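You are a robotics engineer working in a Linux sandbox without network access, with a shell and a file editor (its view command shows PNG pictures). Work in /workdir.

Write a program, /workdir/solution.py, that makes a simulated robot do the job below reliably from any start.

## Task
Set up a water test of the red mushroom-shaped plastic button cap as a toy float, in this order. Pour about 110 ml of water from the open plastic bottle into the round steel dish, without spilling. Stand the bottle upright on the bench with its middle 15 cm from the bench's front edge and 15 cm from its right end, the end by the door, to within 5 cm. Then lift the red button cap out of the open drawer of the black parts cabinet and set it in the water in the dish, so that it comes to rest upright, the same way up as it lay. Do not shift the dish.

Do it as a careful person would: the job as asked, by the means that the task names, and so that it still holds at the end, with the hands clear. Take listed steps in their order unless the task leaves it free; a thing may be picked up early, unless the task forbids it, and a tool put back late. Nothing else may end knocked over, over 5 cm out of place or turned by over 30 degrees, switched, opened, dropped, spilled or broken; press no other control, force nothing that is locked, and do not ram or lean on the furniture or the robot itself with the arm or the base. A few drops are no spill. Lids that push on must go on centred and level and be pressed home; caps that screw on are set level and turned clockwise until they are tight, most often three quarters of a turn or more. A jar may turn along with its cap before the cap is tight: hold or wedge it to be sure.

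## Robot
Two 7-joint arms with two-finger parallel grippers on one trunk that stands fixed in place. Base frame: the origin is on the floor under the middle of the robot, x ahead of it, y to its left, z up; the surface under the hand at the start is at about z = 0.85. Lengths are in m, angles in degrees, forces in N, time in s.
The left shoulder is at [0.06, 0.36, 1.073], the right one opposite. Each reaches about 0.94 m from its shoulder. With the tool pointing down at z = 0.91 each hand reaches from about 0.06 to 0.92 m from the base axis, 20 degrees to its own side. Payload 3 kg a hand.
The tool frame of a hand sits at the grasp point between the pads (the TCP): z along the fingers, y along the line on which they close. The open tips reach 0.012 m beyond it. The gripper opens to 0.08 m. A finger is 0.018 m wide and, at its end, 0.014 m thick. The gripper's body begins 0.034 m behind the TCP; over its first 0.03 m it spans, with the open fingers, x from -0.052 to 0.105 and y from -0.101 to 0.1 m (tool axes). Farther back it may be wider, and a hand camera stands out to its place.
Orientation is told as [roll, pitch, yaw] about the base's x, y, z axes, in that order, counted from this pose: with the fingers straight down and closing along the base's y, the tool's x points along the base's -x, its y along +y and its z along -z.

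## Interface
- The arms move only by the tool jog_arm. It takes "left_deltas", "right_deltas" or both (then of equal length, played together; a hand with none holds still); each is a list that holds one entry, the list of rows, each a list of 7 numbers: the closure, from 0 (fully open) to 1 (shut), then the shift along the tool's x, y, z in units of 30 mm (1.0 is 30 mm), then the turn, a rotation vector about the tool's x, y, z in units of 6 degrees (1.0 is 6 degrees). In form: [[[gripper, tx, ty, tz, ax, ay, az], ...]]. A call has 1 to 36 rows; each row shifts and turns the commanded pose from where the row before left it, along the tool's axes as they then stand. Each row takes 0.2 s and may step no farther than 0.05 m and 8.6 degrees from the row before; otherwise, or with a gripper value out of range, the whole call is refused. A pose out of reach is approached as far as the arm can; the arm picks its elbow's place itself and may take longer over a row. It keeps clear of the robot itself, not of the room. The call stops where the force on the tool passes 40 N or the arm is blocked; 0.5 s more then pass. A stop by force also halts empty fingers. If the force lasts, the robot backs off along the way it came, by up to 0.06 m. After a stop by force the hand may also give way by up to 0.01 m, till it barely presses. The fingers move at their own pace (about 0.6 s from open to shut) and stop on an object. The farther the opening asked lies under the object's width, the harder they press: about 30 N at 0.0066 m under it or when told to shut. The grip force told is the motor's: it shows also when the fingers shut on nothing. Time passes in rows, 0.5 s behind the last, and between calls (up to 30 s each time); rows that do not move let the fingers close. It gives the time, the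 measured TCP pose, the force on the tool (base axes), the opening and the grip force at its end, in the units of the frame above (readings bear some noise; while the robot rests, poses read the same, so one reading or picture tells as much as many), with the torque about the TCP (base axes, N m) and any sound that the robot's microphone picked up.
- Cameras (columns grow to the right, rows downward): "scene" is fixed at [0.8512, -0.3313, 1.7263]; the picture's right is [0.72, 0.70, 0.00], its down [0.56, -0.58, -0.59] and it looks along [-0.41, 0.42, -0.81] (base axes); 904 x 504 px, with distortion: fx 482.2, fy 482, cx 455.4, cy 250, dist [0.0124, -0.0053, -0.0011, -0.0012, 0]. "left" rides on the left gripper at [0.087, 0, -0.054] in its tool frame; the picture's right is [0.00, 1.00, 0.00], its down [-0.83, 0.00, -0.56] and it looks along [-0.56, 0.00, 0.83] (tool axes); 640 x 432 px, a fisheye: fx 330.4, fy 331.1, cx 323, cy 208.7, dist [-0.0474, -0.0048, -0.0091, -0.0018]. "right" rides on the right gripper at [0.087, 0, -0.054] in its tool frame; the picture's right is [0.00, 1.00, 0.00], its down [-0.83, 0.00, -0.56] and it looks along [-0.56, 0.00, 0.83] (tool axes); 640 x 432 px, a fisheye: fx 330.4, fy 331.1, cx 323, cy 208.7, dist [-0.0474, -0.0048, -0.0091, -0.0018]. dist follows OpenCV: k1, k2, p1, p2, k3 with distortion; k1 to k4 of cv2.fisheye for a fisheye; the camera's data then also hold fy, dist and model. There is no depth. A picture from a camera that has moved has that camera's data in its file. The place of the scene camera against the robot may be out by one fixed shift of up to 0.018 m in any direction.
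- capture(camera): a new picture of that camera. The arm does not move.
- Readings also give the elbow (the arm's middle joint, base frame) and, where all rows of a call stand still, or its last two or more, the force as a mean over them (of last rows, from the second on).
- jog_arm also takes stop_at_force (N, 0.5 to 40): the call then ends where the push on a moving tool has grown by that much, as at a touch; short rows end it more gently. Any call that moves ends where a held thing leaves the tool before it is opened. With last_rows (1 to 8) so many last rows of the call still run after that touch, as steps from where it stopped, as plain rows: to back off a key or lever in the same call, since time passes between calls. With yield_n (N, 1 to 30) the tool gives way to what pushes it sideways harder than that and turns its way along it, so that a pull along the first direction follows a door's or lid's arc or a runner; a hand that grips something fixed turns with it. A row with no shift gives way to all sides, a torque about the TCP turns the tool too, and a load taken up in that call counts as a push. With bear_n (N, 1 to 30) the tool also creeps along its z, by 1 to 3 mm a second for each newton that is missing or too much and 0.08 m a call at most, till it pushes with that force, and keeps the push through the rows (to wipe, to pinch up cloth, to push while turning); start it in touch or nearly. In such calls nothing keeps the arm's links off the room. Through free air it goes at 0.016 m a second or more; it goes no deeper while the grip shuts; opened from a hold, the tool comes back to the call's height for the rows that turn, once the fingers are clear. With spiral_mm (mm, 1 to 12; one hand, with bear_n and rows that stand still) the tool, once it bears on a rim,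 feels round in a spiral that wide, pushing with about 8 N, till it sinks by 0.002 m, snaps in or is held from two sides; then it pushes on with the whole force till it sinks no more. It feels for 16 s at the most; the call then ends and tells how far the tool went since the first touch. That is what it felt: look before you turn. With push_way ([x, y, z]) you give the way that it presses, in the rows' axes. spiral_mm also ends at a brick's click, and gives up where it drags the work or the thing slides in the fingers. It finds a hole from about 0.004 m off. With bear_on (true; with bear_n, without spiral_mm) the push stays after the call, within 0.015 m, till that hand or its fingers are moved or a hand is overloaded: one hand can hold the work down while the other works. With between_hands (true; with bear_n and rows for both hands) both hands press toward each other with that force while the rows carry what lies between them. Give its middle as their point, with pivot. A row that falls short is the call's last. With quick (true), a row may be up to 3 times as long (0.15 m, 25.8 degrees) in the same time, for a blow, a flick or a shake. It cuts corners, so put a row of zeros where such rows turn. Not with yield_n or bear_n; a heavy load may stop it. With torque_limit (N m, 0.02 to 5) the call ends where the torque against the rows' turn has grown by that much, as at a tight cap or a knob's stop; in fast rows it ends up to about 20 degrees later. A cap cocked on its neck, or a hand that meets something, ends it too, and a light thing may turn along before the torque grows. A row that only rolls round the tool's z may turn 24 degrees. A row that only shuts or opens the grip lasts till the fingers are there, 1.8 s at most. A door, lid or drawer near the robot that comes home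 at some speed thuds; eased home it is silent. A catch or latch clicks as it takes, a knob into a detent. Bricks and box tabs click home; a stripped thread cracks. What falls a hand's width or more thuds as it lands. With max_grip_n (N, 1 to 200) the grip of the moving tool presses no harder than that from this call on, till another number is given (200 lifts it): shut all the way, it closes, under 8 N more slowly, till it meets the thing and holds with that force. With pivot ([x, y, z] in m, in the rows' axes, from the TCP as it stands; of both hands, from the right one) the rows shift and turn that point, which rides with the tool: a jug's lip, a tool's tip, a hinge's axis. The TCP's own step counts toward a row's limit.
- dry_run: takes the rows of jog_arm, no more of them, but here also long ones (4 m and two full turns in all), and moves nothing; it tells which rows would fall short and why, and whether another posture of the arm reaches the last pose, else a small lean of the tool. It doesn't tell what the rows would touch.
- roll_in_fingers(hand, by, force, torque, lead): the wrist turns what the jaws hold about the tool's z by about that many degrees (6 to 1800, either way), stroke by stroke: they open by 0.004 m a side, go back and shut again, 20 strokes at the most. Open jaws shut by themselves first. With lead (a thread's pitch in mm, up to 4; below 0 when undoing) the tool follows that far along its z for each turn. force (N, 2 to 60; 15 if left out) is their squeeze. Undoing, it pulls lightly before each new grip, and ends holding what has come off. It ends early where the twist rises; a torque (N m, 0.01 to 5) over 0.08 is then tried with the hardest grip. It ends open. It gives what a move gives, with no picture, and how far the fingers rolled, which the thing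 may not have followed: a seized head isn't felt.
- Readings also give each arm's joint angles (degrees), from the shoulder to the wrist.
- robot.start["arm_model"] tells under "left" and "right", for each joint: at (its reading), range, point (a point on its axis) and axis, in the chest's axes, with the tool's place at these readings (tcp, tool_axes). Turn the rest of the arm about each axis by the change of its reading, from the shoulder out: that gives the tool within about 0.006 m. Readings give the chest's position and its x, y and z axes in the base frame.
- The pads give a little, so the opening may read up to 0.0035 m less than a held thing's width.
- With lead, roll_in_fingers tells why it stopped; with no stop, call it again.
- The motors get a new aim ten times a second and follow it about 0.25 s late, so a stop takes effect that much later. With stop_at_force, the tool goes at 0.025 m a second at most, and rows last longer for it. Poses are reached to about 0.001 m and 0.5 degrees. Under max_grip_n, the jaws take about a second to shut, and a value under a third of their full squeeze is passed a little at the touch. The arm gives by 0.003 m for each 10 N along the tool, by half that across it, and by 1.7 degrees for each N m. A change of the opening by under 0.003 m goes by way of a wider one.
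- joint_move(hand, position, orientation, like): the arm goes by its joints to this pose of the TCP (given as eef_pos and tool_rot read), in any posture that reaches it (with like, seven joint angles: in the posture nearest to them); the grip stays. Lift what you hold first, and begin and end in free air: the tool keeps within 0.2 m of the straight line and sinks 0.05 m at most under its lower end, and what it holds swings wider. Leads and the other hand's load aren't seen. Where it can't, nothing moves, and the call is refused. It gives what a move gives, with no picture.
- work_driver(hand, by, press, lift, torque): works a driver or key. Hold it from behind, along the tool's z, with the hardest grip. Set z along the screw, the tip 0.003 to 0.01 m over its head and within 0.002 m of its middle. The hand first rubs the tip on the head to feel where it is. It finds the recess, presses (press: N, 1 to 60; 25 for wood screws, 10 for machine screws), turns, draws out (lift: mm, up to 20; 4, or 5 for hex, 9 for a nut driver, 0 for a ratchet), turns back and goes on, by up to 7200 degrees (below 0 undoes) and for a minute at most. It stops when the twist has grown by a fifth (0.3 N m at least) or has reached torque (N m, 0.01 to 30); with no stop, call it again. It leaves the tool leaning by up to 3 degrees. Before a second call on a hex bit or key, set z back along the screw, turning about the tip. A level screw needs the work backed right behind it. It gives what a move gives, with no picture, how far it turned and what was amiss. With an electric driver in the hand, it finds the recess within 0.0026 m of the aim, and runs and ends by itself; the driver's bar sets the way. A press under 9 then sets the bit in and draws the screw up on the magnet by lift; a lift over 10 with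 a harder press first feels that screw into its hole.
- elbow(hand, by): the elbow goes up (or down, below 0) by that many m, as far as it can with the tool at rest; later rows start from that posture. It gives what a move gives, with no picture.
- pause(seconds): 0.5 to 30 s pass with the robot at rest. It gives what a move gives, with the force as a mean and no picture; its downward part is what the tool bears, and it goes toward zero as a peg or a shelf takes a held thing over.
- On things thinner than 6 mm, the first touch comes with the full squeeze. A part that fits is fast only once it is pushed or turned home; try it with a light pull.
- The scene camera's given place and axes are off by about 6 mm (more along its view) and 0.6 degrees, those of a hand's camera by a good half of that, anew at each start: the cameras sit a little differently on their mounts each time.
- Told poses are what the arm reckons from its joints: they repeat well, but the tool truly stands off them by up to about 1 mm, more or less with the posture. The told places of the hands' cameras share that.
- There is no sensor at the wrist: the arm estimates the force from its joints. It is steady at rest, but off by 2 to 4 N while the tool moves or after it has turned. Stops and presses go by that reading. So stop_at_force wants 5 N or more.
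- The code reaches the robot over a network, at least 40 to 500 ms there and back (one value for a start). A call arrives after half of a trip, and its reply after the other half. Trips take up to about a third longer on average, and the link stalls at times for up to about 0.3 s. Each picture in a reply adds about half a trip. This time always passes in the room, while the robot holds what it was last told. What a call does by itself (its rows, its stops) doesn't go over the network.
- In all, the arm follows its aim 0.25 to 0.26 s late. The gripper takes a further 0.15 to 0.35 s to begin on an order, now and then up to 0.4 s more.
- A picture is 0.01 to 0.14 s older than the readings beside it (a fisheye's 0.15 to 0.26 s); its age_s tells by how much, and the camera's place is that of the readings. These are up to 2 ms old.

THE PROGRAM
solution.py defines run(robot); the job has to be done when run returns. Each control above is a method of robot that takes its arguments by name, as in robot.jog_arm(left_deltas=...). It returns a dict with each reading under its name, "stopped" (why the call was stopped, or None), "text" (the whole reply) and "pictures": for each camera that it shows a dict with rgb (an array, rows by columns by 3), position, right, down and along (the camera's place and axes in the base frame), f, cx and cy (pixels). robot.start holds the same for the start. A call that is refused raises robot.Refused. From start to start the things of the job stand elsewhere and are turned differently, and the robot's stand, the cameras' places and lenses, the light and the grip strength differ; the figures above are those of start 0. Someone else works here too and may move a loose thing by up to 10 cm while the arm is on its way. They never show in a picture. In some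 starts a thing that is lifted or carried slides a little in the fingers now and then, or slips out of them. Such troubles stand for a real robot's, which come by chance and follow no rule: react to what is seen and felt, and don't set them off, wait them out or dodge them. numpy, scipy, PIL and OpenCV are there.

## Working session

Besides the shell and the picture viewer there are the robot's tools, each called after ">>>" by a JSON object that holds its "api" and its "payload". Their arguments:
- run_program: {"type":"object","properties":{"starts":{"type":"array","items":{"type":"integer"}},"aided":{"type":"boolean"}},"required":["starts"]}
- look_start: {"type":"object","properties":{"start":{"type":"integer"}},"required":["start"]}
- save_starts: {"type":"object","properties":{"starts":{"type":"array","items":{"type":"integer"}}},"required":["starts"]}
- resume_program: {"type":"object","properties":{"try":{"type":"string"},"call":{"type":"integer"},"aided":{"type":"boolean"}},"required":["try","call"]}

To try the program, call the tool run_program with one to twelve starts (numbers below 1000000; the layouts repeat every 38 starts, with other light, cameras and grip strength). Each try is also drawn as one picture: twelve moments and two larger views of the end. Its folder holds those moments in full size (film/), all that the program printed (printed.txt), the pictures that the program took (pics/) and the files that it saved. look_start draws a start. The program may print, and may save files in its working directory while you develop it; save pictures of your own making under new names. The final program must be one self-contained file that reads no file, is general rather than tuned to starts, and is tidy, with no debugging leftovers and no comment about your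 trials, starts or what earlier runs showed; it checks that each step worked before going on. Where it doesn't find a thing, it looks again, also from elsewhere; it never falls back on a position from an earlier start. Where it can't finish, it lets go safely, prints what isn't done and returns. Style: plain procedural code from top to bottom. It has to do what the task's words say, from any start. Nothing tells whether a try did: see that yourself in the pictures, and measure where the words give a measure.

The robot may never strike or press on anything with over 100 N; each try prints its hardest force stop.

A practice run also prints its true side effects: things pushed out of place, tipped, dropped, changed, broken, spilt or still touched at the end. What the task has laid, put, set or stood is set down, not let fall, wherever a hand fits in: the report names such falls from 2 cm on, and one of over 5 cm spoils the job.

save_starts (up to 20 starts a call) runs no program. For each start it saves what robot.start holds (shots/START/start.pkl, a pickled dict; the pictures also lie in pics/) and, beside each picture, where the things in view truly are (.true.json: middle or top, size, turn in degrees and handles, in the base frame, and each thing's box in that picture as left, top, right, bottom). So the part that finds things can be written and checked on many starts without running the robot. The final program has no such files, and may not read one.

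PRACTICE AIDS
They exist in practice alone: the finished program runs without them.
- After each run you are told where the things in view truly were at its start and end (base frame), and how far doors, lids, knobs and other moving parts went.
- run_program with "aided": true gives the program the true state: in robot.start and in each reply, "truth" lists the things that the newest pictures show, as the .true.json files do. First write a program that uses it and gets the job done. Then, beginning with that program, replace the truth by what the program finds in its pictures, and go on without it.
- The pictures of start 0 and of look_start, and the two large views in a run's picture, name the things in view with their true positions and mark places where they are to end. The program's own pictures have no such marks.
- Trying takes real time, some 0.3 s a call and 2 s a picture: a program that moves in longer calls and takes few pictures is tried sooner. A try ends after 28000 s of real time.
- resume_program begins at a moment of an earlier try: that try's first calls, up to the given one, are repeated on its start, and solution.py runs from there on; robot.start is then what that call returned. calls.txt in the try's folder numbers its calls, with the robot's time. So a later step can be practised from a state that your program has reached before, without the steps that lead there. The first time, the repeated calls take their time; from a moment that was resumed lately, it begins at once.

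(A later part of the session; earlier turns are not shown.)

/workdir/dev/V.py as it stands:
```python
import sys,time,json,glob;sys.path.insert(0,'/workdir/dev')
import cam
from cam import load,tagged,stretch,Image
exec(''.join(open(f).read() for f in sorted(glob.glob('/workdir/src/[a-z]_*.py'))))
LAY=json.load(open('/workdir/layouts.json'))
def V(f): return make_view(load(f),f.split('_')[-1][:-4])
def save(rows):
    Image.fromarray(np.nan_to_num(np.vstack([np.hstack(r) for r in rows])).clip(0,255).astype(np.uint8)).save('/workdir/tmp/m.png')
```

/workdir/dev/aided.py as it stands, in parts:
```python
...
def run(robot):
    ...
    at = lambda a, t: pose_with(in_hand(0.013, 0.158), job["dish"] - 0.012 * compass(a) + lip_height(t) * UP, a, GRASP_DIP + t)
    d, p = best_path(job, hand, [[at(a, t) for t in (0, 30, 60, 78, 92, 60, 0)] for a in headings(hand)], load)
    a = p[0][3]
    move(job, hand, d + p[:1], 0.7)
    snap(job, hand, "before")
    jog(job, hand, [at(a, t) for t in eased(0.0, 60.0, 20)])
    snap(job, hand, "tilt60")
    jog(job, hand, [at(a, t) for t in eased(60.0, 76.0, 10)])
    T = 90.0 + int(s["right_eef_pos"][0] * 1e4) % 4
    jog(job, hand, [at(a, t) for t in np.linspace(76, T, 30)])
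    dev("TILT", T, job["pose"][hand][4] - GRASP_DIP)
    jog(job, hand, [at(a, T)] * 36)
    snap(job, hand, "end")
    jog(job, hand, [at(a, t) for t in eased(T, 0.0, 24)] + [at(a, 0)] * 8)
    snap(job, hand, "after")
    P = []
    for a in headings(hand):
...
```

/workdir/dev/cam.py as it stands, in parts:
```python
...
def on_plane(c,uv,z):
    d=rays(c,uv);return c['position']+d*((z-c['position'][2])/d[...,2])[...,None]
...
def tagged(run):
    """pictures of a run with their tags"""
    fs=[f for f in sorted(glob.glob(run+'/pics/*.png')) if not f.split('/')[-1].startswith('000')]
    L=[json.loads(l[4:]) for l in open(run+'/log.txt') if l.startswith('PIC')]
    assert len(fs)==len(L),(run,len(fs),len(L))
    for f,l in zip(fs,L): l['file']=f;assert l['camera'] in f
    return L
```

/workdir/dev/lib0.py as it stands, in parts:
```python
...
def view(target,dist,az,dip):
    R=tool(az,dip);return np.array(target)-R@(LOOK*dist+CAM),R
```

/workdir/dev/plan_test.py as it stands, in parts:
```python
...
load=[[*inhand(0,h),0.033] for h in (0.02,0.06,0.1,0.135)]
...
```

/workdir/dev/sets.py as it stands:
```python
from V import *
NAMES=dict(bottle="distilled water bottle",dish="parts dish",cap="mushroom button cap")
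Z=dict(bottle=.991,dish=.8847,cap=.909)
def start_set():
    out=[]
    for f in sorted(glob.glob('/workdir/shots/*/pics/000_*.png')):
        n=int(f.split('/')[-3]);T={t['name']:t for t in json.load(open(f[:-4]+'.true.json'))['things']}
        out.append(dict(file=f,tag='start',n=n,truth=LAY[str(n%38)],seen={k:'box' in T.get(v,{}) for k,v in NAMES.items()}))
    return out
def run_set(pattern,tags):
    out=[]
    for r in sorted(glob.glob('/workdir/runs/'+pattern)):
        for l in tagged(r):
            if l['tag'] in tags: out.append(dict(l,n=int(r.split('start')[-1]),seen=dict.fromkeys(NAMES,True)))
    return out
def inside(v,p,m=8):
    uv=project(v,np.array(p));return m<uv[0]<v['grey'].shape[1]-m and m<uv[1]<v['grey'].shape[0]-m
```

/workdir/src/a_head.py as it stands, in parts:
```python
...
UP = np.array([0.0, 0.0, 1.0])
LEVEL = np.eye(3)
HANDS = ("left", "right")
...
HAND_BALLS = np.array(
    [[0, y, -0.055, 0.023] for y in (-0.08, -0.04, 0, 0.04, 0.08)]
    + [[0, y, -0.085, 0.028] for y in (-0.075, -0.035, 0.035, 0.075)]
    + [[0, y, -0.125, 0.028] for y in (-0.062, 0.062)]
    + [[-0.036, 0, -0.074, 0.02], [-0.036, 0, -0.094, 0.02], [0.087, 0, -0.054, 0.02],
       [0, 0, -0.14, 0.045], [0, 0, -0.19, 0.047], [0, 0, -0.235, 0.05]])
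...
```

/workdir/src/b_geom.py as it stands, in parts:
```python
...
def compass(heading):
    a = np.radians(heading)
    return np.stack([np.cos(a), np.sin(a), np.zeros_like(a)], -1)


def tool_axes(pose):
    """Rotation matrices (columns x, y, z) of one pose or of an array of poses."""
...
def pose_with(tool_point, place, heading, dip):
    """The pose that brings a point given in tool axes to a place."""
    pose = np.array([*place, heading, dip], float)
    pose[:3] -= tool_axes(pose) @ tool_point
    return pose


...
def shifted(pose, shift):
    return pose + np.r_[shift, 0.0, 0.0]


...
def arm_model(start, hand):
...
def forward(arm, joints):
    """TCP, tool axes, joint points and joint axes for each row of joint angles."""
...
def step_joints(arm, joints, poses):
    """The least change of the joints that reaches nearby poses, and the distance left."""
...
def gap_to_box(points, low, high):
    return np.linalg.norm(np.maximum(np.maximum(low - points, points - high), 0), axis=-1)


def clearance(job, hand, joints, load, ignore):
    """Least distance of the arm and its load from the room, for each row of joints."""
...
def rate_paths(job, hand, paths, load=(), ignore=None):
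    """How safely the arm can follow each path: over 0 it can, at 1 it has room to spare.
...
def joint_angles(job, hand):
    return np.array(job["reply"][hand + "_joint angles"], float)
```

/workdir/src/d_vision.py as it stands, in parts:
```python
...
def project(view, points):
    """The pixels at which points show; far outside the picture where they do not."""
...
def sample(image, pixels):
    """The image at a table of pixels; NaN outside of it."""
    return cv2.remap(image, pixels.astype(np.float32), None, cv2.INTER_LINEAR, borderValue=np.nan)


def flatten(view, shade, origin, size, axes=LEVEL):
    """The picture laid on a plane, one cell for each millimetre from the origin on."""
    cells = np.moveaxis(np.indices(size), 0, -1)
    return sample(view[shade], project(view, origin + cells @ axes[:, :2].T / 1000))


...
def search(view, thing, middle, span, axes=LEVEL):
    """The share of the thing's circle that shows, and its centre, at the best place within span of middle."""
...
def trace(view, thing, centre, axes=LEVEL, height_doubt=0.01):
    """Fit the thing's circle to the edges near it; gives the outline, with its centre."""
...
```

View /workdir/tmp/m.png

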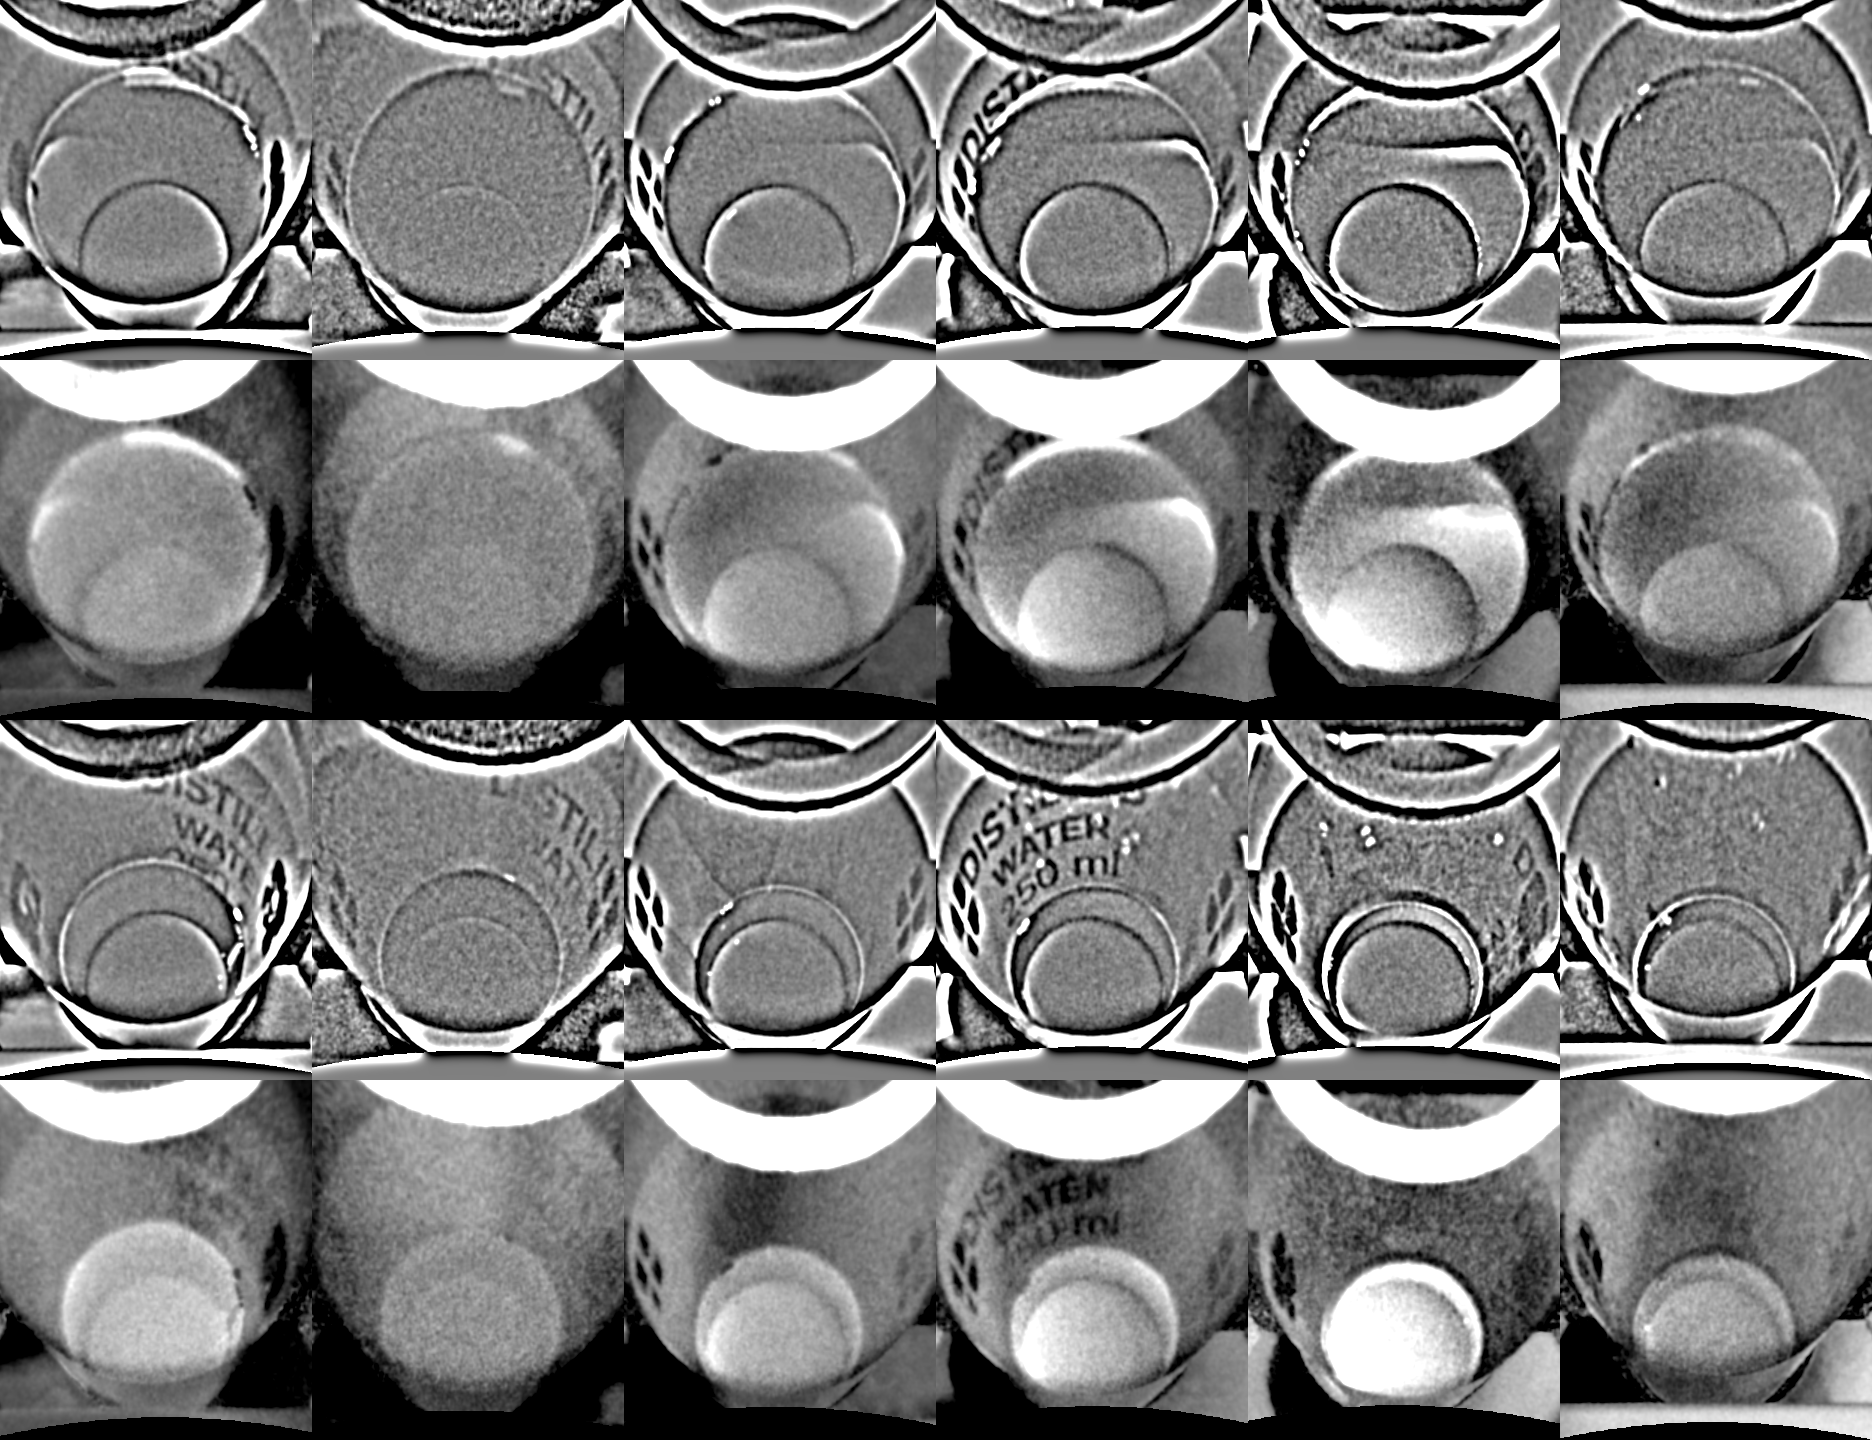

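```bash
cd /workdir && cat > tmp/z3.py <<'E'
import sys;sys.path.insert(0,'/workdir/dev')
from sets import *
np.set_printoptions(precision=1)
def level(view,foot,axes,R):
    ways=compass(np.arange(-112.0,113.0,4.0))@axes.T
    gleam=view['grey']-cv2.GaussianBlur(view['grey'],(0,0),2)
    tint=cv2.GaussianBlur(view['tint'],(0,0),1.5)
    shifts=np.mgrid[-10:11,-4:5].reshape(2,-1).T*0.0005
    hs=np.arange(0.015,0.098,0.0005);S=[]
    for h in hs:
        c=(foot+h*axes[:,2]+shifts@axes[:,:2].T)[:,None]
        line=sample(gleam,project(view,c+R*ways))
        step=sample(tint,project(view,c+(R-0.001)*ways))-sample(tint,project(view,c+(R+0.002)*ways))
        S.append([np.nan_to_num(np.tanh(line/0.015)).mean(1),np.nan_to_num(np.tanh(step/0.05)).mean(1)])
    S=np.array(S);T=S.mean(1);i,j=np.unravel_index(T.argmax(),T.shape)
    far=np.abs(hs-hs[i])>0.005
    return np.r_[hs[i]*1000,shifts[j]*1000,S[i,:,j]*100,T[far].max()*100,hs[far][T[far].max(1).argmax()]*1000]
for r in sorted(glob.glob('runs/00[78]*')):
  s=''
  for l in tagged(r):
    if l['tag'] not in ('lifted','before','after') or l['camera']!='right': continue
    v=V(l['file']);pose=np.array(l['pose']);A=tool_axes(pose)@tool_axes(np.array([0,0,0,0,10.])).T
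    t=np.array(l['truth']['bottle'][:3]);t[2]+=.062
    _,p=search(v,'bottle',t,[.015,.015,.012],A);ring=trace(v,'bottle',p,A)['centre']
    s+=str(level(v,ring-.141*A[:,2],A,0.027))
  print(r[5:],[x.split()[1:] for x in open(r+'/log.txt') if x.startswith('TILT')][0][1][:4],s)
E
time python3 tmp/z3.py | sed 's/  */ /g'
```

```text
007_start30 89.9 [82.5 -1.5 0.5 98.2 99.9 77. 77.5][82.5 -0.5 0. 64.9 59.7 59.7 15. ][43.5 -0.5 0.5 91.6 72.3 63.8 48.5]
007_start4 88.2 [84.5 -2.5 -1. 71.3 45.4 50.9 15. ][83. -1. -0.5 76.8 48.3 39. 88. ][51. -1. 0. 78.3 60.9 44.7 56. ]
007_start9 86.8 [83. -1.5 0.5 66.3 75.6 70.8 15. ][82.5 -1.5 -0.5 60.5 93.6 65.1 77.5][55. -1.5 0.5 89. 82. 64.4 50. ]
008_start14 93.2 [ 82.5 -0.5 0. 88.6 100. 76.9 77.5][79. 1.5 0.5 72. 99.2 67.2 84. ][28. -2.5 -0.5 86.4 97.6 82.1 33. ]
008_start26 93.3 [16. 2.5 0.5 74.5 52.9 55.5 21. ][82.5 -1.5 0.5 59.8 69.4 49.9 15. ][33. -4. 2. 94.6 89.4 76.9 28. ]
008_start3 89.9 [15. 4.5 -1. 86. 78.2 72.1 20. ][15. 2.5 -1.5 59.6 62.7 48.5 20. ][42.5 -1.5 -1. 87.5 89.1 65.4 34.5]
008_start30 93.2 [83. -2. -0.5 89.8 99.9 80. 78. ][83. -1. -0.5 66.8 60.1 57.4 15. ][33. -1. -1. 94.8 83.5 79.6 38. ]
008_start34 90.1 [82.5 -1.5 0.5 77.9 70.6 60.4 17.5][15. 3. -0.5 59.9 78.2 56.8 82.5][42. -0.5 0.5 85.4 94.4 66.9 37. ]
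008_start5 92.7 [83. -1. 0. 84.3 62.5 63.9 15. ][82. -0.5 0. 60.4 73. 58.9 15.5][31. -1. -0.5 99.2 99.9 79.7 36. ]
real	0m20.066s
user	0m19.277s
sys	0m0.135s
```

```bash
cd /workdir && python3 - <<'E'
import json,numpy as np
from collections import defaultdict
L=json.load(open('layouts.json'));D=defaultdict(list)
for k,v in L.items(): D[tuple(v['cap'])].append(int(k))
for c in sorted(D): print(c,round(np.hypot(c[0]-.06,.36-abs(c[1])),3),D[c])
for n in (0,30,14):
  for t in json.load(open(f'shots/{n}/pics/000_scene.true.json'))['things']:
    if t.get('now',0)>0.02 or 'project' in t['name']: print(t)
E
cat dev/plan_test.py | head -70; ./lg runs/008_start14 | tail -14
```

```text
(0.777, -0.029) 0.79 [34]
(0.827, -0.079) 0.817 [15]
(0.827, -0.029) 0.835 [1, 16, 19, 21, 22, 35, 36]
(0.827, 0.021) 0.839 [3, 14, 31]
(0.827, 0.121) 0.803 [2]
(0.877, -0.079) 0.864 [5, 8, 9, 10]
(0.877, -0.029) 0.882 [7, 12, 13, 17, 18, 24, 27, 28, 29, 32, 33, 37]
(0.877, 0.021) 0.885 [0, 4, 6, 11, 20, 23, 26]
(0.877, 0.071) 0.867 [25]
(0.927, -0.029) 0.928 [30]
{'name': 'project box', 'centre': [0.827, 0.021, 0.886], 'size': [0.092, 0.056, 0.024], 'yaw': -90.0, 'tilt': 0, 'foot_top_z': [0.874, 0.898], 'box': [151, 336, 207, 388]}
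import pickle,json,time,sys
exec(open('/workdir/src/a_head.py').read()+open('/workdir/src/b_geom.py').read())
np.set_printoptions(precision=2,suppress=True,linewidth=200)
L=json.load(open('/workdir/layouts.json'))
def go(job,hand,path):
    q=joint_angles(job,hand)[None];here=job['pose'][hand]
    for p in path:
        for s in np.linspace(0,1,30): q,_=step_joints(job['arm'][hand],q,(here+s*(p-here))[None])
        here=p
    job['pose'][hand]=here;job['reply'][hand+'_joint angles']=q[0]
def bp(*a,**k):
    a[0]['rating']=-1;d,p=best_path(*a,**k);return p and d+p
Rg=tool_axes(np.array([0,0,0,0,GRASP_DIP]))
inhand=lambda r,h:Rg.T@np.array([r,0,h-GRASP_HEIGHT])+[0,0,GRASP_DEPTH]
load=[[*inhand(0,h),0.033] for h in (0.02,0.06,0.1,0.135)]
rng=np.random.default_rng(int(sys.argv[1]))
for n,l in L.items():
    s=pickle.load(open(f'/workdir/shots/{n}/start.pkl','rb'))
    cap=np.array([*l['cap'],0.907]);corner=np.array([*(cap[:2]-[0.597,0.341]),0.85])
    b=np.array([*l['bottle'],0.85]);d=np.array([*l['dish'],0.85]);goal=corner+[0.15,0.15,0];lid=corner+[0.32,0.14,0]
    if int(sys.argv[1]):
        while 1:
            b1=b+[*rng.uniform(-0.08,0.08,2),0];d1=d+[*rng.uniform(-0.05,0.05,2),0]
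            if np.linalg.norm(b1-d1)>0.1 and np.linalg.norm(goal-d1)>0.1 and (b1-corner)[:2].min()>0.035 and (d1-corner)[:2].min()>0.05 and np.linalg.norm(b1-lid)>0.05 and b1[0]<cap[0]-0.1:break
        b,d=b1,d1
    job=dict(reply=s,arm={h:arm_model(s,h) for h in('left','right')},pose={h:np.r_[s[h+'_eef_pos'],a,90] for h,a in(('left',180),('right',-180))},bottle=b,dish=d,lid=lid,
      boxes=dict(enumerate([(cap+[0.06,-0.075,-0.06],cap+[0.3,0.43,0.34]),(cap+[-0.058,-0.06,-0.06],cap+[0.07,0.06,0.012])])))
    go(job,'left',[np.array([0.3,0.7,1.2,210,90])])
    t=time.time();out=[]
    P=[]
    for a in headings('right'):
        g=pose_with(inhand(0,0),b,a,GRASP_DIP);pre=shifted(g,-0.05*compass(a))
        P.append([raised(pre,1.1),pre,g,shifted(g,0.07*UP)])
    p=bp(job,'right',P,ignore={'bottle':[-2,-1]});out+=[p and p[-1][3],job['rating']]
    if p:
      go(job,'right',p);job['bottle']=None
      P=[]
      for a in headings('right'):
        lip=d-0.012*compass(a)
        P.append([pose_with(inhand(0.013,0.158),lip+h*UP,a,GRASP_DIP+t) for t,h in [(0,0.228),(30,0.2),(60,0.125),(78,0.075),(90,0.068),(60,0.125),(0,0.228)]])
      p=bp(job,'right',P,load);out+=[p and p[-1][3],job['rating']]
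    if p:
      go(job,'right',p)
      P=[]
      for a in headings('right'):
        g=pose_with(inhand(0,0),goal,a,GRASP_DIP);pre=shifted(g,-0.05*compass(a))
        P.append([shifted(g,0.07*UP),g,pre,raised(pre,1.1)])
      p=bp(job,'right',P,load);out+=[p and p[-1][3],job['rating']]
    if not int(sys.argv[1]) or min(out[1::2])<0.7: print(n,b[:2],d[:2],np.array(out,float),'%.1fs'%(time.time()-t))
 jog l 103.6 9 [0.388 0.097 1.121 209.989 15.4 ] err [-0.9 -0.4 0.7 -0. 0.4] q [6 4 9 119 48 115 41] F [1.3,-0.4,0.9] o 0.0799 0.1 
 jog l 104.9 3 [0.388 0.097 1.12 209.989 15.3 ] err [0.3 0. -0.9 0. -0.1] q [6 4 9 119 48 115 41] F [1.8,-0.8,2.4] o 0.0581 0.0 
cap plan 0.7954395854080994 [] [array([0.7324,0.0628,1.1154,-23.8536,46. ]),array([0.801 ,0.0325,0.9654,-23.8536,46. ]),array([0.8239,0.0224,0.9154,-23.8536,46. ]),array([0.801 ,0.0325,0.9654,-23.8536,46. ])]
 jog l 110.6 24 [0.561 0.08 1.118 92.927 30.4 ] err [0.3 -0.1 0.1 -0.1 -0.3] q [21 34 34 76 -53 125 -40] F [-2.6,-2.8,-4.3] o 0.0581 0.0 
 jog l 116.2 24 [0.732 0.062 1.115 -23.778 45.999] err [-0.1 -0.3 -0.7 0.1 -0. ] q [-25 26 52 105 -49 19 -146] F [-3.5,0.5,-7.2] o 0.0581 0.1 
PIC {camera: left,tag: caphigh,truth: {bottle: [0.38,-0.171,0.929,0],dish: [0.318,0.057,0.867,0],cap: [0.827,0.021,0.907,0]}}
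 jog l 118.8 7 [0.801 0.032 0.966 -23.778 45.999] err [-0.3 -0.7 0.1 0.1 -0. ] q [-5 48 33 86 -66 14 -135] F [-2.7,-2.1,-7.0] o 0.0581 0.0 
PIC {camera: left,tag: cappre,truth: {bottle: [0.38,-0.171,0.929,0],dish: [0.318,0.057,0.867,0],cap: [0.827,0.021,0.907,0]}}
 jog l 122.4 8 [0.822 0.023 0.92 -23.723 46.199] err [-1.6 0.8 4.7 0.1 0.2] q [-1 56 30 78 -67 14 -136] F [-1.2,-0.8,1.3] o 0.0577 0.1 stopped in row 8 (left hand): the force on the tool changed by as much as was asked
 jog l 124.7 8 [0.822 0.024 0.92 -24.139 46.1 ] err [-0.3 0.8 -0.2 -0.4 -0.1] q [-2 56 30 78 -67 13 -136] F [-3.4,1.0,-0.2] o 0.0366 11.2 
PIC {camera: left,tag: capgrip,truth: {bottle: [0.38,-0.171,0.929,0],dish: [0.318,0.057,0.867,0],cap: [0.827,0.022,0.907,0]}}
 jog l 129.8 20 [0.732 0.062 1.115 -23.669 46.1 ] err [-0.6 -0.4 -0.6 0.2 0.1] q [-24 25 51 106 -48 18 -147] F [-0.8,-0.3,-2.1] o 0.0366 11.5 
PIC {camera: left,tag: capheld,truth: {bottle: [0.38,-0.171,0.929,0],dish: [0.318,0.057,0.867,0],cap: [0.737,0.061,1.103,0]}}
 jog l 132.5 22 [0.602 0.059 1.112 -0.924 45.098] err [283.1 0.7 173.1 -50.9 -0.9] q [-17 -2 45 126 -53 22 -108] F [-2.0,1.8,0.5] o 0.0189 0.0 stopped in row 7 (left hand): the held thing left the tool
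```

```bash
cd /workdir && ./lg runs/008_start30 | grep jog | tail -2; ./lg runs/008_start30 | grep 'jog l' | tail -1; ./lg runs/008_start34 | tail -2 | cut -c1-500; cat > tmp/z.py <<'E'
import sys;sys.path.insert(0,'/workdir/dev')
from V import *
import pickle,re
np.set_printoptions(precision=2)
s=pickle.load(open('shots/30/start.pkl','rb'))
L=[l for l in open('runs/008_start30/log.txt') if ' jog' in l]
job=dict(reply=s,arm={h:arm_model(s,h) for h in HANDS},pose={})
for h in HANDS:
    l=[x for x in L if 'jog '+h[0] in x][-1];B=re.findall(r'\[([^\]]*)\]',l)
    job['pose'][h]=np.array(B[0].split(),float);s[h+'_joint angles']=np.array(B[2].split(),float)
cap=np.array([.927,-.029,.907]);goal=np.r_[cap[:2]-[.447,.191],.85]
job.update(bottle=goal,dish=np.r_[LAY['30']['dish'],.85],lid=None,boxes=dict(cabinet=(cap + [0.06, -0.075, -0.06], cap + [0.3, 0.43, 0.34]), drawer=(cap + [-0.058, -0.06, -0.06], cap + [0.07, 0.06, 0.012])))
for dip,depth in((46,.007),(44,.008),(42,.009),(40,.009),(36,.009)):
  for a in (0,10,20):
    g = pose_with([-0.002, 0, depth], cap + [0, 0, 0.002], a, dip);pre = shifted(g, 0.05 * UP - 0.025 * compass(a))
    path=[shifted(g, 0.2 * UP - 0.1 * compass(a)), pre, g, pre]
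    q=joint_angles(job,'right')[None];here=job['pose']['right'];cl=[]
    for p in path[:3]:
        c=[]
        for t in np.linspace(0,1,30): q,m=step_joints(job['arm']['right'],q,(here+t*(p-here))[None]);c.append(clearance(job,'right',q,np.zeros((0,4)),['drawer'])[0])
        here=p;cl.append(min(c))
    print(dip,a,rate_paths(job,'right',[path],ignore={'drawer':[-2,-1]}),q[0].round(),m*1000,np.array(cl)*1000)
print(job['arm']['right']['range'].T,job['arm']['left']['point'][:2])
E
python3 tmp/z.py
```

```text
 jog r 91.4 9 [0.606 0.085 1.12 -239.99 15. ] err [0.3 -0.6 -0.3 0. -0. ] q [8 33 20 83 65 84 66] F [0.9,-0.3,-2.3] o 0.0799 0.0 
 jog r 92.7 3 [0.606 0.085 1.12 -239.99 14.9 ] err [-0.1 0. 0.4 -0. -0.1] q [8 33 20 83 65 84 66] F [0.9,-0.5,-2.1] o 0.0581 0.0 
 jog l 8.7 19 [0.3 0.7 1.2 210. 89.9] err [-0.4 0.3 -0.5 0. -0.1] q [-17 -31 -30 126 -14 82 -11] F [-0.4,-1.0,-1.9] o 0.0799 0.0 
PIC {camera: right,tag: capheld,truth: {bottle: [0.329,-0.22,0.929,0],dish: [0.283,0.188,0.867,0],cap: [0.678,-0.029,1.107,1]}}
 jog r 138.2 23 [0.283 0.188 0.998 0.049 42. ] err [0.3 -0.2 57.4 0. -0. ] q [42 14 38 121 -69 62 -58] F [0.7,-1.2,0.2] o 0.0371 9.7 ['right hand out of reach,approached as far as the arm can: row 21 (row 21: the arm would meet the other arm; short by 0.027 m and 0.0 degrees)']
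46 0 [-494.69] [   7.   99.  129.   32. -158.   60. -140.] [30.73] [-128.81  -25.1   -37.27]
46 10 [-507.99] [ 31.  95. -90.  15.  83.  43. 119.] [350.14] [ 15.07  30.2  -49.08]
46 20 [-693.2] [ 45.  90. -73.  36.  92.  38. 119.] [263.34] [ -7.33  31.44 -49.89]
44 0 [-492.19] [ 41.  99. -98.  30.  87.  38. 119.] [345.9] [ 33.34  29.46 -36.75]
44 10 [-504.35] [ 41.  95. -87.  30.  90.  38. 119.] [335.25] [ 15.09  31.76 -40.44]
44 20 [-512.5] [ 38.  92. -74.  28.  89.  36. 119.] [236.39] [ -7.29  33.15 -44.35]
42 0 [-561.05] [  39.   99. -102.   27.   85.   39.  119.] [400.31] [ 33.3   30.86 -38.88]
42 10 [-501.81] [ 41.  96. -86.  31.  89.  35. 119.] [318.66] [ 15.15  33.19 -37.09]
42 20 [-506.6] [ 40.  91. -71.  32.  89.  33. 119.] [215.75] [ -7.22  34.74 -35.94]
40 0 [-502.31] [  41.   99. -101.   29.   88.   38.  119.] [427.22] [ 32.59  31.17 -35.01]
40 10 [-499.88] [ 43.  96. -84.  34.  89.  32. 119.] [310.13] [ 14.8   33.49 -32.02]
40 20 [-523.53] [ 41.  90. -68.  34.  89.  30. 119.] [201.79] [ -7.67  35.16 -31.62]
36 0 [-500.32] [  44.   99. -100.   34.   87.   34.  119.] [424.53] [ 30.4   31.46 -23.36]
36 10 [-552.15] [ 45.  96. -81.  36.  90.  26. 119.] [298.27] [-51.02  33.6  -25.39]
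36 20 [-502.63] [-146.  -67. -164.   18. -158.  -33.    5.] [367.06] [-131.98 -108.48   95.3 ]
[[-164.  -99. -164.    6. -164.  -33. -209.]
 [ 164.   99.  164.  174.  164.  179.  119.]] [[0.06 0.36 1.07]
 [0.06 0.36 1.07]]
```

```bash
cd /workdir && cat > tmp/z4.py <<'E'
exec(open('tmp/z.py').read().split('for dip,depth')[0])
arm=job['arm']['right'];S=arm['point'][0];W=arm['point'][4];E_=arm['point'][3]
print(np.linalg.norm(E_-S)+np.linalg.norm(W-E_),(W-arm['tcp'])@arm['tool'])
w=(W-arm['tcp'])@arm['tool'];off=np.hypot(*w[:2]);back=-w[2];full=np.linalg.norm(E_-S)+np.linalg.norm(W-E_)
np.set_printoptions(precision=1)
for c in ([.927,-.029,.907],[.877,-.021,.907]):
 for depth in (0.003,0.007):
  print(c,depth)
  for dip in (54,50,46,42,38):
    o=[]
    for a in (0,10,20):
        g = pose_with([-0.002, 0, depth], np.array(c) + [0, 0, 0.002], a, dip);z=tool_axes(g)[:,2];v=g[:3]-back*z-S
        al=v@z;pe=np.linalg.norm(v-al*z)
        B=g[:3]+HAND_BALLS[:,:3]@tool_axes(g).T+cap-c
        o+=[full-np.hypot(al,pe-off)]+[(gap_to_box(B,*job['boxes'][k])-HAND_BALLS[:,3]).min() for k in('cabinet','drawer')]
    print(dip,*np.reshape(o,(3,3))*1000)
E
python3 tmp/z4.py
```

```text
0.7193272332233211 [ 0.09 -0.02 -0.21]
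[0.927, -0.029, 0.907] 0.003
54 [-23.1   1.5  15.1] [-18.7   2.1  15.1] [-17.2   3.8  13.9]
50 [-16.2   8.5  12.3] [-11.8   8.9  11.7] [-10.3  10.4  10.1]
46 [-10.3  15.6   9.5] [-6.2 15.9  8.7] [-4.7 17.   6.6]
42 [-5.6 22.8  7.3] [-1.8 23.1  6.4] [-0.5 23.8  3.6]
38 [-1.9 30.1  4.3] [ 1.4 30.3  4.3] [ 2.3 30.7  1.5]
[0.927, -0.029, 0.907] 0.007
54 [-20.7   3.9  18.3] [-16.3   4.4  18.3] [-14.6   6.   17.7]
50 [-13.6  11.   15.8] [-9.1 11.5 15.6] [-7.5 12.8 13.9]
46 [-7.5 18.4 13. ] [-3.2 18.7 12.7] [-1.7 19.7 10.4]
42 [-2.6 25.8 10. ] [ 1.4 26.  10. ] [ 2.7 26.6  7.5]
38 [ 1.3 33.3  6.7] [ 4.8 33.4  6.7] [ 5.7 33.7  5.3]
[0.877, -0.021, 0.907] 0.003
54 [19.4  1.5 15.1] [24.2  2.1 15.1] [26.2  3.8 13.9]
50 [26.2  8.5 12.3] [31.   8.9 11.7] [33.  10.4 10.1]
46 [32.  15.6  9.5] [36.6 15.9  8.7] [38.5 17.   6.6]
42 [36.7 22.8  7.3] [41.  23.1  6.4] [42.6 23.8  3.6]
38 [40.4 30.1  4.3] [44.1 30.3  4.3] [45.3 30.7  1.5]
[0.877, -0.021, 0.907] 0.007
54 [21.7  3.9 18.3] [26.6  4.4 18.3] [28.7  6.  17.7]
50 [28.7 11.  15.8] [33.7 11.5 15.6] [35.8 12.8 13.9]
46 [34.7 18.4 13. ] [39.6 18.7 12.7] [41.5 19.7 10.4]
42 [39.7 25.8 10. ] [44.2 26.  10. ] [45.9 26.6  7.5]
38 [43.6 33.3  6.7] [47.5 33.4  6.7] [48.7 33.7  5.3]
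```

```bash
cd /workdir && cat > tmp/z4.py <<'E'
exec(open('tmp/z.py').read().split('for dip,depth')[0])
a=15;arm=job['arm']['right']
g = pose_with([-0.002, 0, .007], cap + [0, 0, 0.002], a, 39);pre = shifted(g, 0.05 * UP - 0.025 * compass(a))
for hub in ([],[np.array([.45,-.2,1.15,-180,80]),np.array([.45,-.2,1.15,0,80])]):
    path=hub+[shifted(g, 0.2 * UP - 0.1 * compass(a)), pre, g]
    q=joint_angles(job,'right')[None];here=job['pose']['right']
    for p in path:
        for k,t in enumerate(np.linspace(0,1,31)):
            q,m=step_joints(arm,q,(here+t*(p-here))[None]);_,_,P,_=forward(arm,q)
            if k in(15,30): print(q[0].round(),m*1000,P[0,3],719.3-1000*np.linalg.norm(P[0,4]-P[0,0]))
        here=p
    print()
print(arm['point'],arm['axis'],arm['tcp'],arm['tool'])
E
python3 tmp/z4.py
```

```text
[ 16.  72.  51.  23.   3. 122.  83.] [559.46] [ 0.35 -0.21  1.12] 0.3337132282242692
[ 70.  57. -69.  82.  79.  30. 119.] [149.38] [ 0.23 -0.12  1.22] 80.9182225686119
[ 64.  71. -71.  72.  90.  32. 119.] [148.96] [ 0.26 -0.12  1.15] 53.73467466293687
[ 54.  81. -67.  55.  90.  28. 119.] [182.89] [ 0.31 -0.15  1.09] 21.981904011884694
[ 49.  86. -70.  47.  90.  28. 119.] [208.58] [ 0.32 -0.17  1.06] 10.938416339040941
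[ 42.  93. -76.  33.  89.  29. 119.] [258.15] [ 0.35 -0.21  1.03] 0.9879120428961414

[  8.  16.  15.  91.  29. 100.  51.] [0.] [ 0.22 -0.32  1.36] 110.10203477218329
[  7. -19.  12. 125.   7.  83.  17.] [0.] [ 0.03 -0.35  1.4 ] 246.74112605815316
[ 19. -22.   6. 129.  -7.  77. -63.] [0.] [ 0.02 -0.37  1.4 ] 266.93732682059834
[  36.  -31.  -10.  139.  -11.   63. -149.] [0.] [-0.01 -0.43  1.39] 315.20972822318635
[  36.   -2.  -13.  122.  -16.   31. -154.] [0.] [ 0.13 -0.33  1.39] 231.40322748182342
[  29.   32.   -9.   88.   -9.   10. -164.] [0.] [ 0.27 -0.26  1.3 ] 100.83513352448449
[  27.   44.   -8.   79.   -8.    7. -164.] [0.] [ 0.31 -0.24  1.24] 72.07244969058286
[  25.   60.   -7.   62.   -7.    8. -164.] [0.] [ 0.35 -0.24  1.16] 34.23858099185213
[  24.   66.   -7.   54.   -7.    9. -164.] [0.] [ 0.36 -0.24  1.12] 19.863702746104877
[  23.   76.   -6.   40.   -6.   14. -165.] [0.] [ 0.36 -0.24  1.07] 4.7056364440620655

[[ 0.06 -0.36  1.07]
 [ 0.06 -0.36  1.07]
 [-0.01 -0.37  1.38]
 [ 0.06 -0.35  1.4 ]
 [ 0.45 -0.26  1.43]
 [ 0.45 -0.26  1.43]
 [ 0.53 -0.25  1.32]] [[ 0.    0.    1.  ]
 [-0.12  0.99  0.  ]
 [-0.23 -0.03  0.97]
 [-0.22  0.98 -0.02]
 [ 0.97  0.21 -0.14]
 [-0.21  0.98 -0.  ]
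 [ 0.   -0.   -1.  ]] [ 0.53 -0.25  1.22] [[-1.  0.  0.]
 [ 0.  1. -0.]
 [-0. -0. -1.]]
```

```bash
cd /workdir && cat >> src/d_vision.py <<'E'


def edge_strength(views, origin, size, axes):
    """For each millimetre along the first axis, how clearly the bench's plane gets paler at a straight line."""
    flat = np.hstack([flatten(view, "pale", origin, size, axes) for view in views])
    step = np.tanh((flat[8:] - flat[:-8]) / 0.25)
    seen = np.isfinite(step)
    step = ndimage.uniform_filter1d(np.nan_to_num(step), 60, axis=1)
    return np.pad(ndimage.maximum_filter1d(step, 9, axis=0).sum(1) / (seen.sum(1) + 100), 4)


def last_peak(strength):
    """The middle of the last stretch that is nearly as strong as the strongest."""
    stretches, count = ndimage.label(strength > max(0.5, 0.8 * strength.max()))
    return np.flatnonzero(stretches == count).mean() / 1000 if count else None
E
cat > tmp/z.py <<'E'
import sys;sys.path.insert(0,'/workdir/dev')
from sets import *
import pickle
import matplotlib;matplotlib.use('Agg');import matplotlib.pyplot as plt
c=load('start0/pics/000_scene.png');print(cam.on_plane(c,np.array([[270,190.]]),.74))
P=np.array([[s['left_eef_pos'],s['right_eef_pos']] for n in range(38) for s in [pickle.load(open(f'shots/{n}/start.pkl','rb'))]]);print(P.min(0),P.max(0))
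print(max((v['dish'][1]-v['cap'][1]+.341,v['dish'][0]-v['cap'][0]+.597) for v in LAY.values()))
f,ax=plt.subplots(1,3,figsize=(18,5))
for r in sorted(glob.glob('runs/00[78]*')):
    T=[l for l in tagged(r) if l['tag']=='survey'][:4];vs=[V(l['file']) for l in T];cap=np.array(T[-1]['truth']['cap'][:2]);co=cap-[.597,.341]
    a=edge_strength(vs,np.array([.05,-.2,.85]),(500,600),LEVEL);x=.05+last_peak(a)
    b=edge_strength(vs,np.array([x+.02,-.7,.85]),(700,400),LEVEL[:,[1,0,2]]);y=-.7+last_peak(b)
    c=edge_strength(vs,np.array([cap[0]+.2,cap[1]+.1,.85]),(400,250),LEVEL*[-1,1,1]);z=.2-last_peak(c)
    print(r,(np.array([x,y])-co)*1000,z)
    ax[0].plot(np.arange(500)+50-co[0]*1000,a);ax[1].plot(np.arange(700)-700-co[1]*1000,b);ax[2].plot(200-np.arange(400),c)
plt.tight_layout();plt.savefig('tmp/m.png',dpi=80)
E
python3 tmp/z.py
```

```text
Traceback (most recent call last):
  File "/workdir/tmp/z.py", line 4, in <module>
    import matplotlib;matplotlib.use('Agg');import matplotlib.pyplot as plt
    ^^^^^^^^^^^^^^^^^
ModuleNotFoundError: No module named 'matplotlib'
```

View /workdir/tmp/m.png

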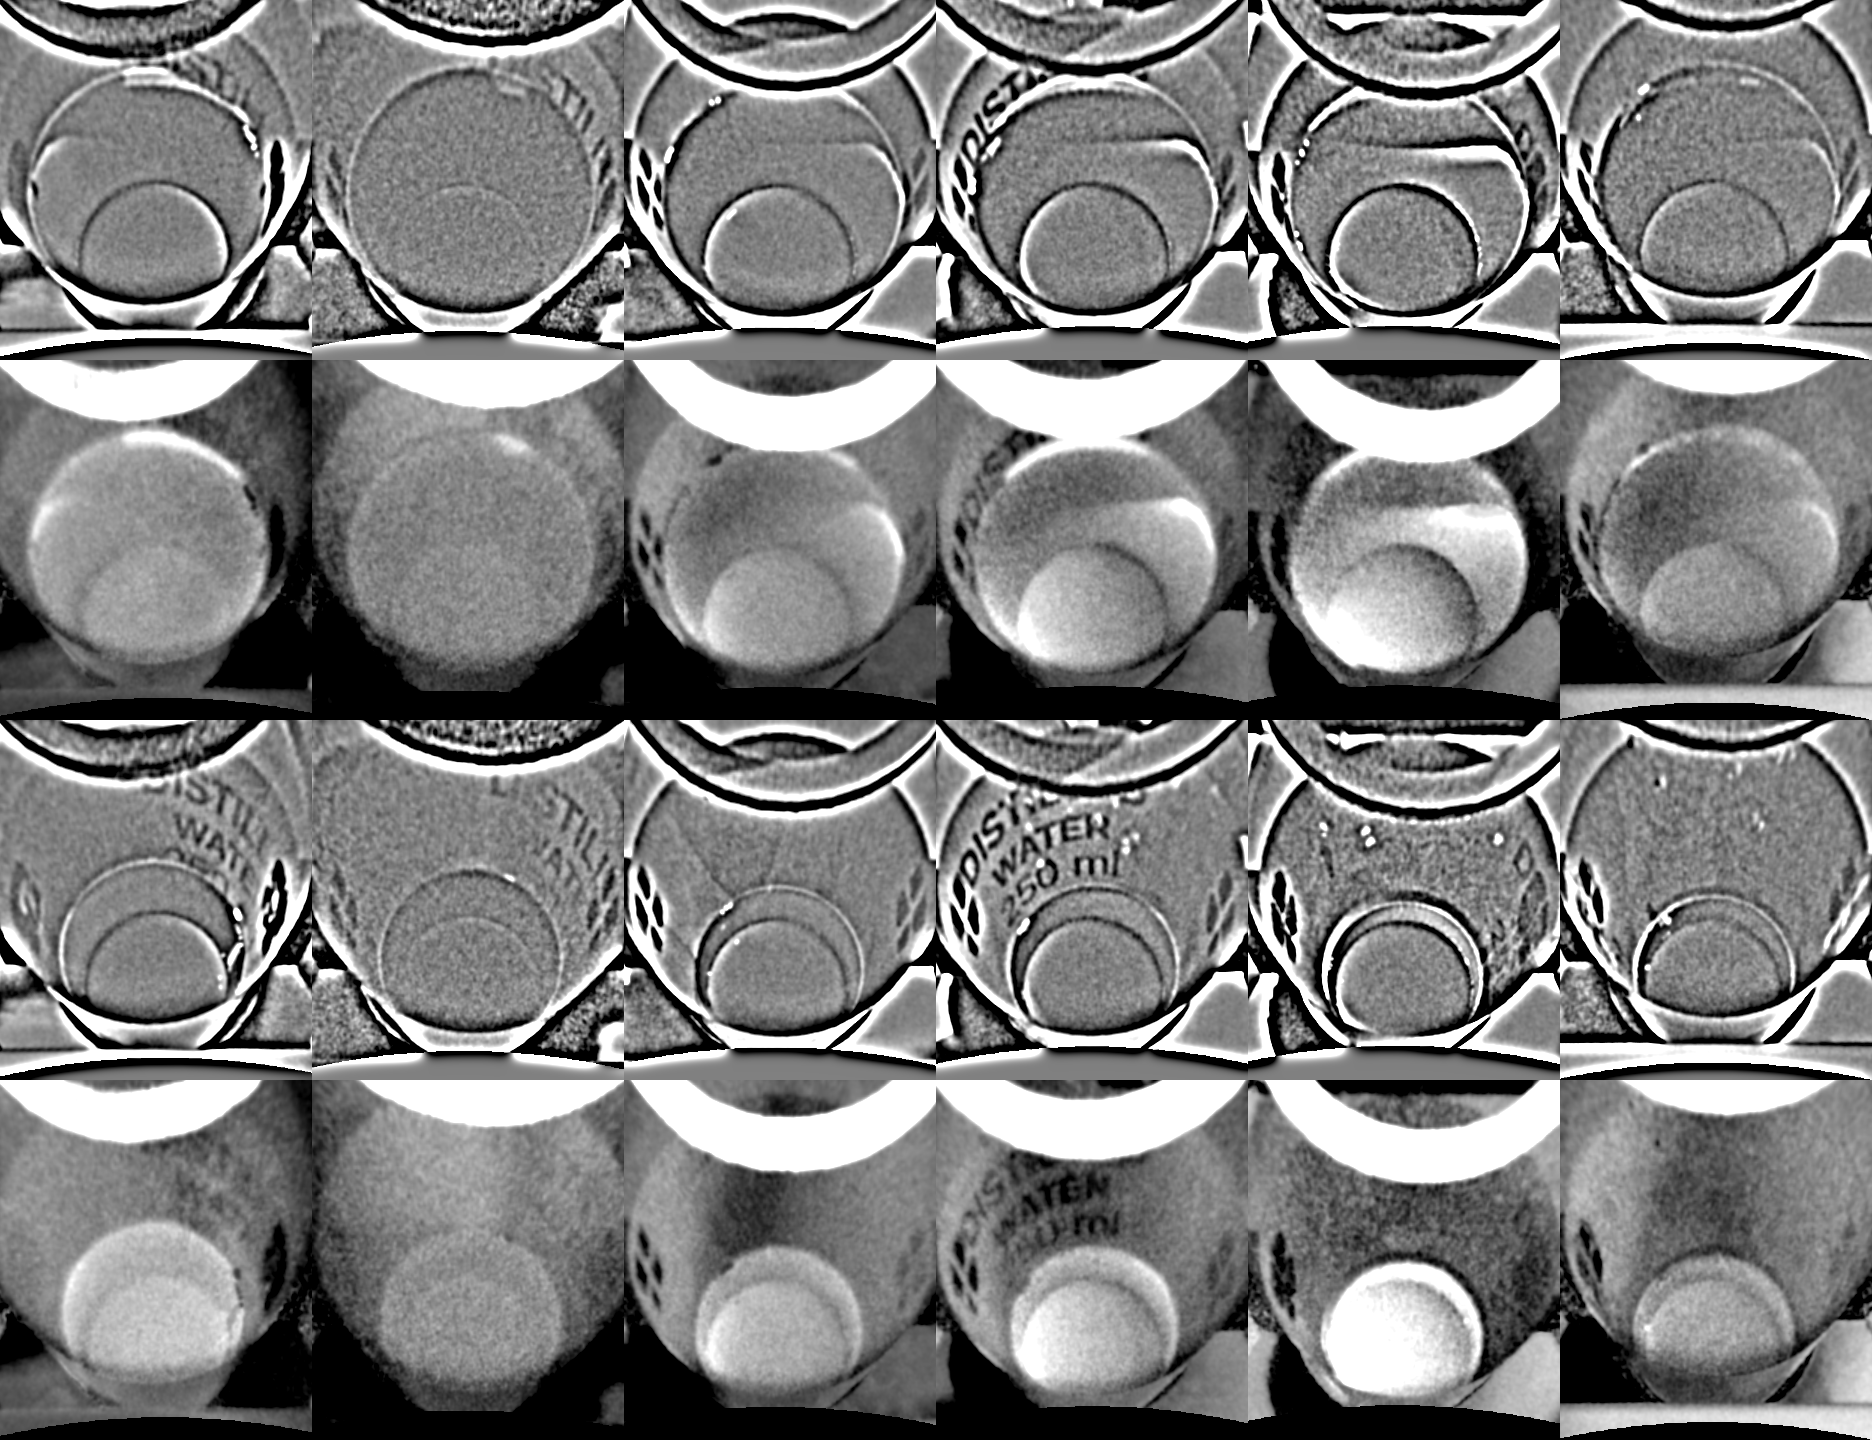

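```bash
cd /workdir && python3 - <<'E'
s=open('tmp/z.py').read().split('\n')
s=[l for l in s if 'plt' not in l and 'ax[0]' not in l]
s='\n'.join(s).replace("z=.2-last_peak(c)","z=.2-(last_peak(c) or 0)").replace("print(r,(np.array([x,y])-co)*1000,z)","pk=lambda a:np.round([a.max(),a[abs(np.arange(len(a))-a.argmax())>20].max()],2);print(r,((np.array([x,y])-co)*1000).round(),round(z,3),pk(a),pk(b),pk(c))")
open('tmp/z.py','w').write(s)
E
python3 tmp/z.py
```

```text
[[-0.1612 -0.0251  0.74  ]]
[[ 0.4343  0.0921  1.1184]
 [ 0.4348 -0.3915  1.1254]] [[ 0.6598  0.374   1.2221]
 [ 0.6569 -0.1251  1.2244]]
(0.6930000000000001, 0.245)
runs/007_start30 [-4. -1.] 0.071 [0.88 0.78] [0.93 0.34] [0.51 0.47]
runs/007_start4 [-8. -5.] 0.068 [0.89 0.8 ] [0.93 0.35] [0.79 0.51]
runs/007_start9 [-2.  3.] 0.065 [0.82 0.79] [0.92 0.35] [0.63 0.5 ]
runs/008_start14 [-4.  1.] 0.07 [0.92 0.14] [0.84 0.34] [0.78 0.61]
runs/008_start26 [ 1. -1.] 0.079 [0.85 0.79] [0.93 0.36] [0.9  0.62]
runs/008_start3 [-1. -0.] 0.075 [0.92 0.13] [0.88 0.37] [0.74 0.65]
runs/008_start30 [-4. -1.] 0.07 [0.89 0.77] [0.93 0.36] [0.51 0.45]
runs/008_start34 [-1. -3.] 0.076 [0.78 0.13] [0.85 0.34] [0.79 0.63]
runs/008_start5 [ 0. -4.] 0.075 [0.79 0.74] [0.92 0.39] [0.93 0.52]
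```

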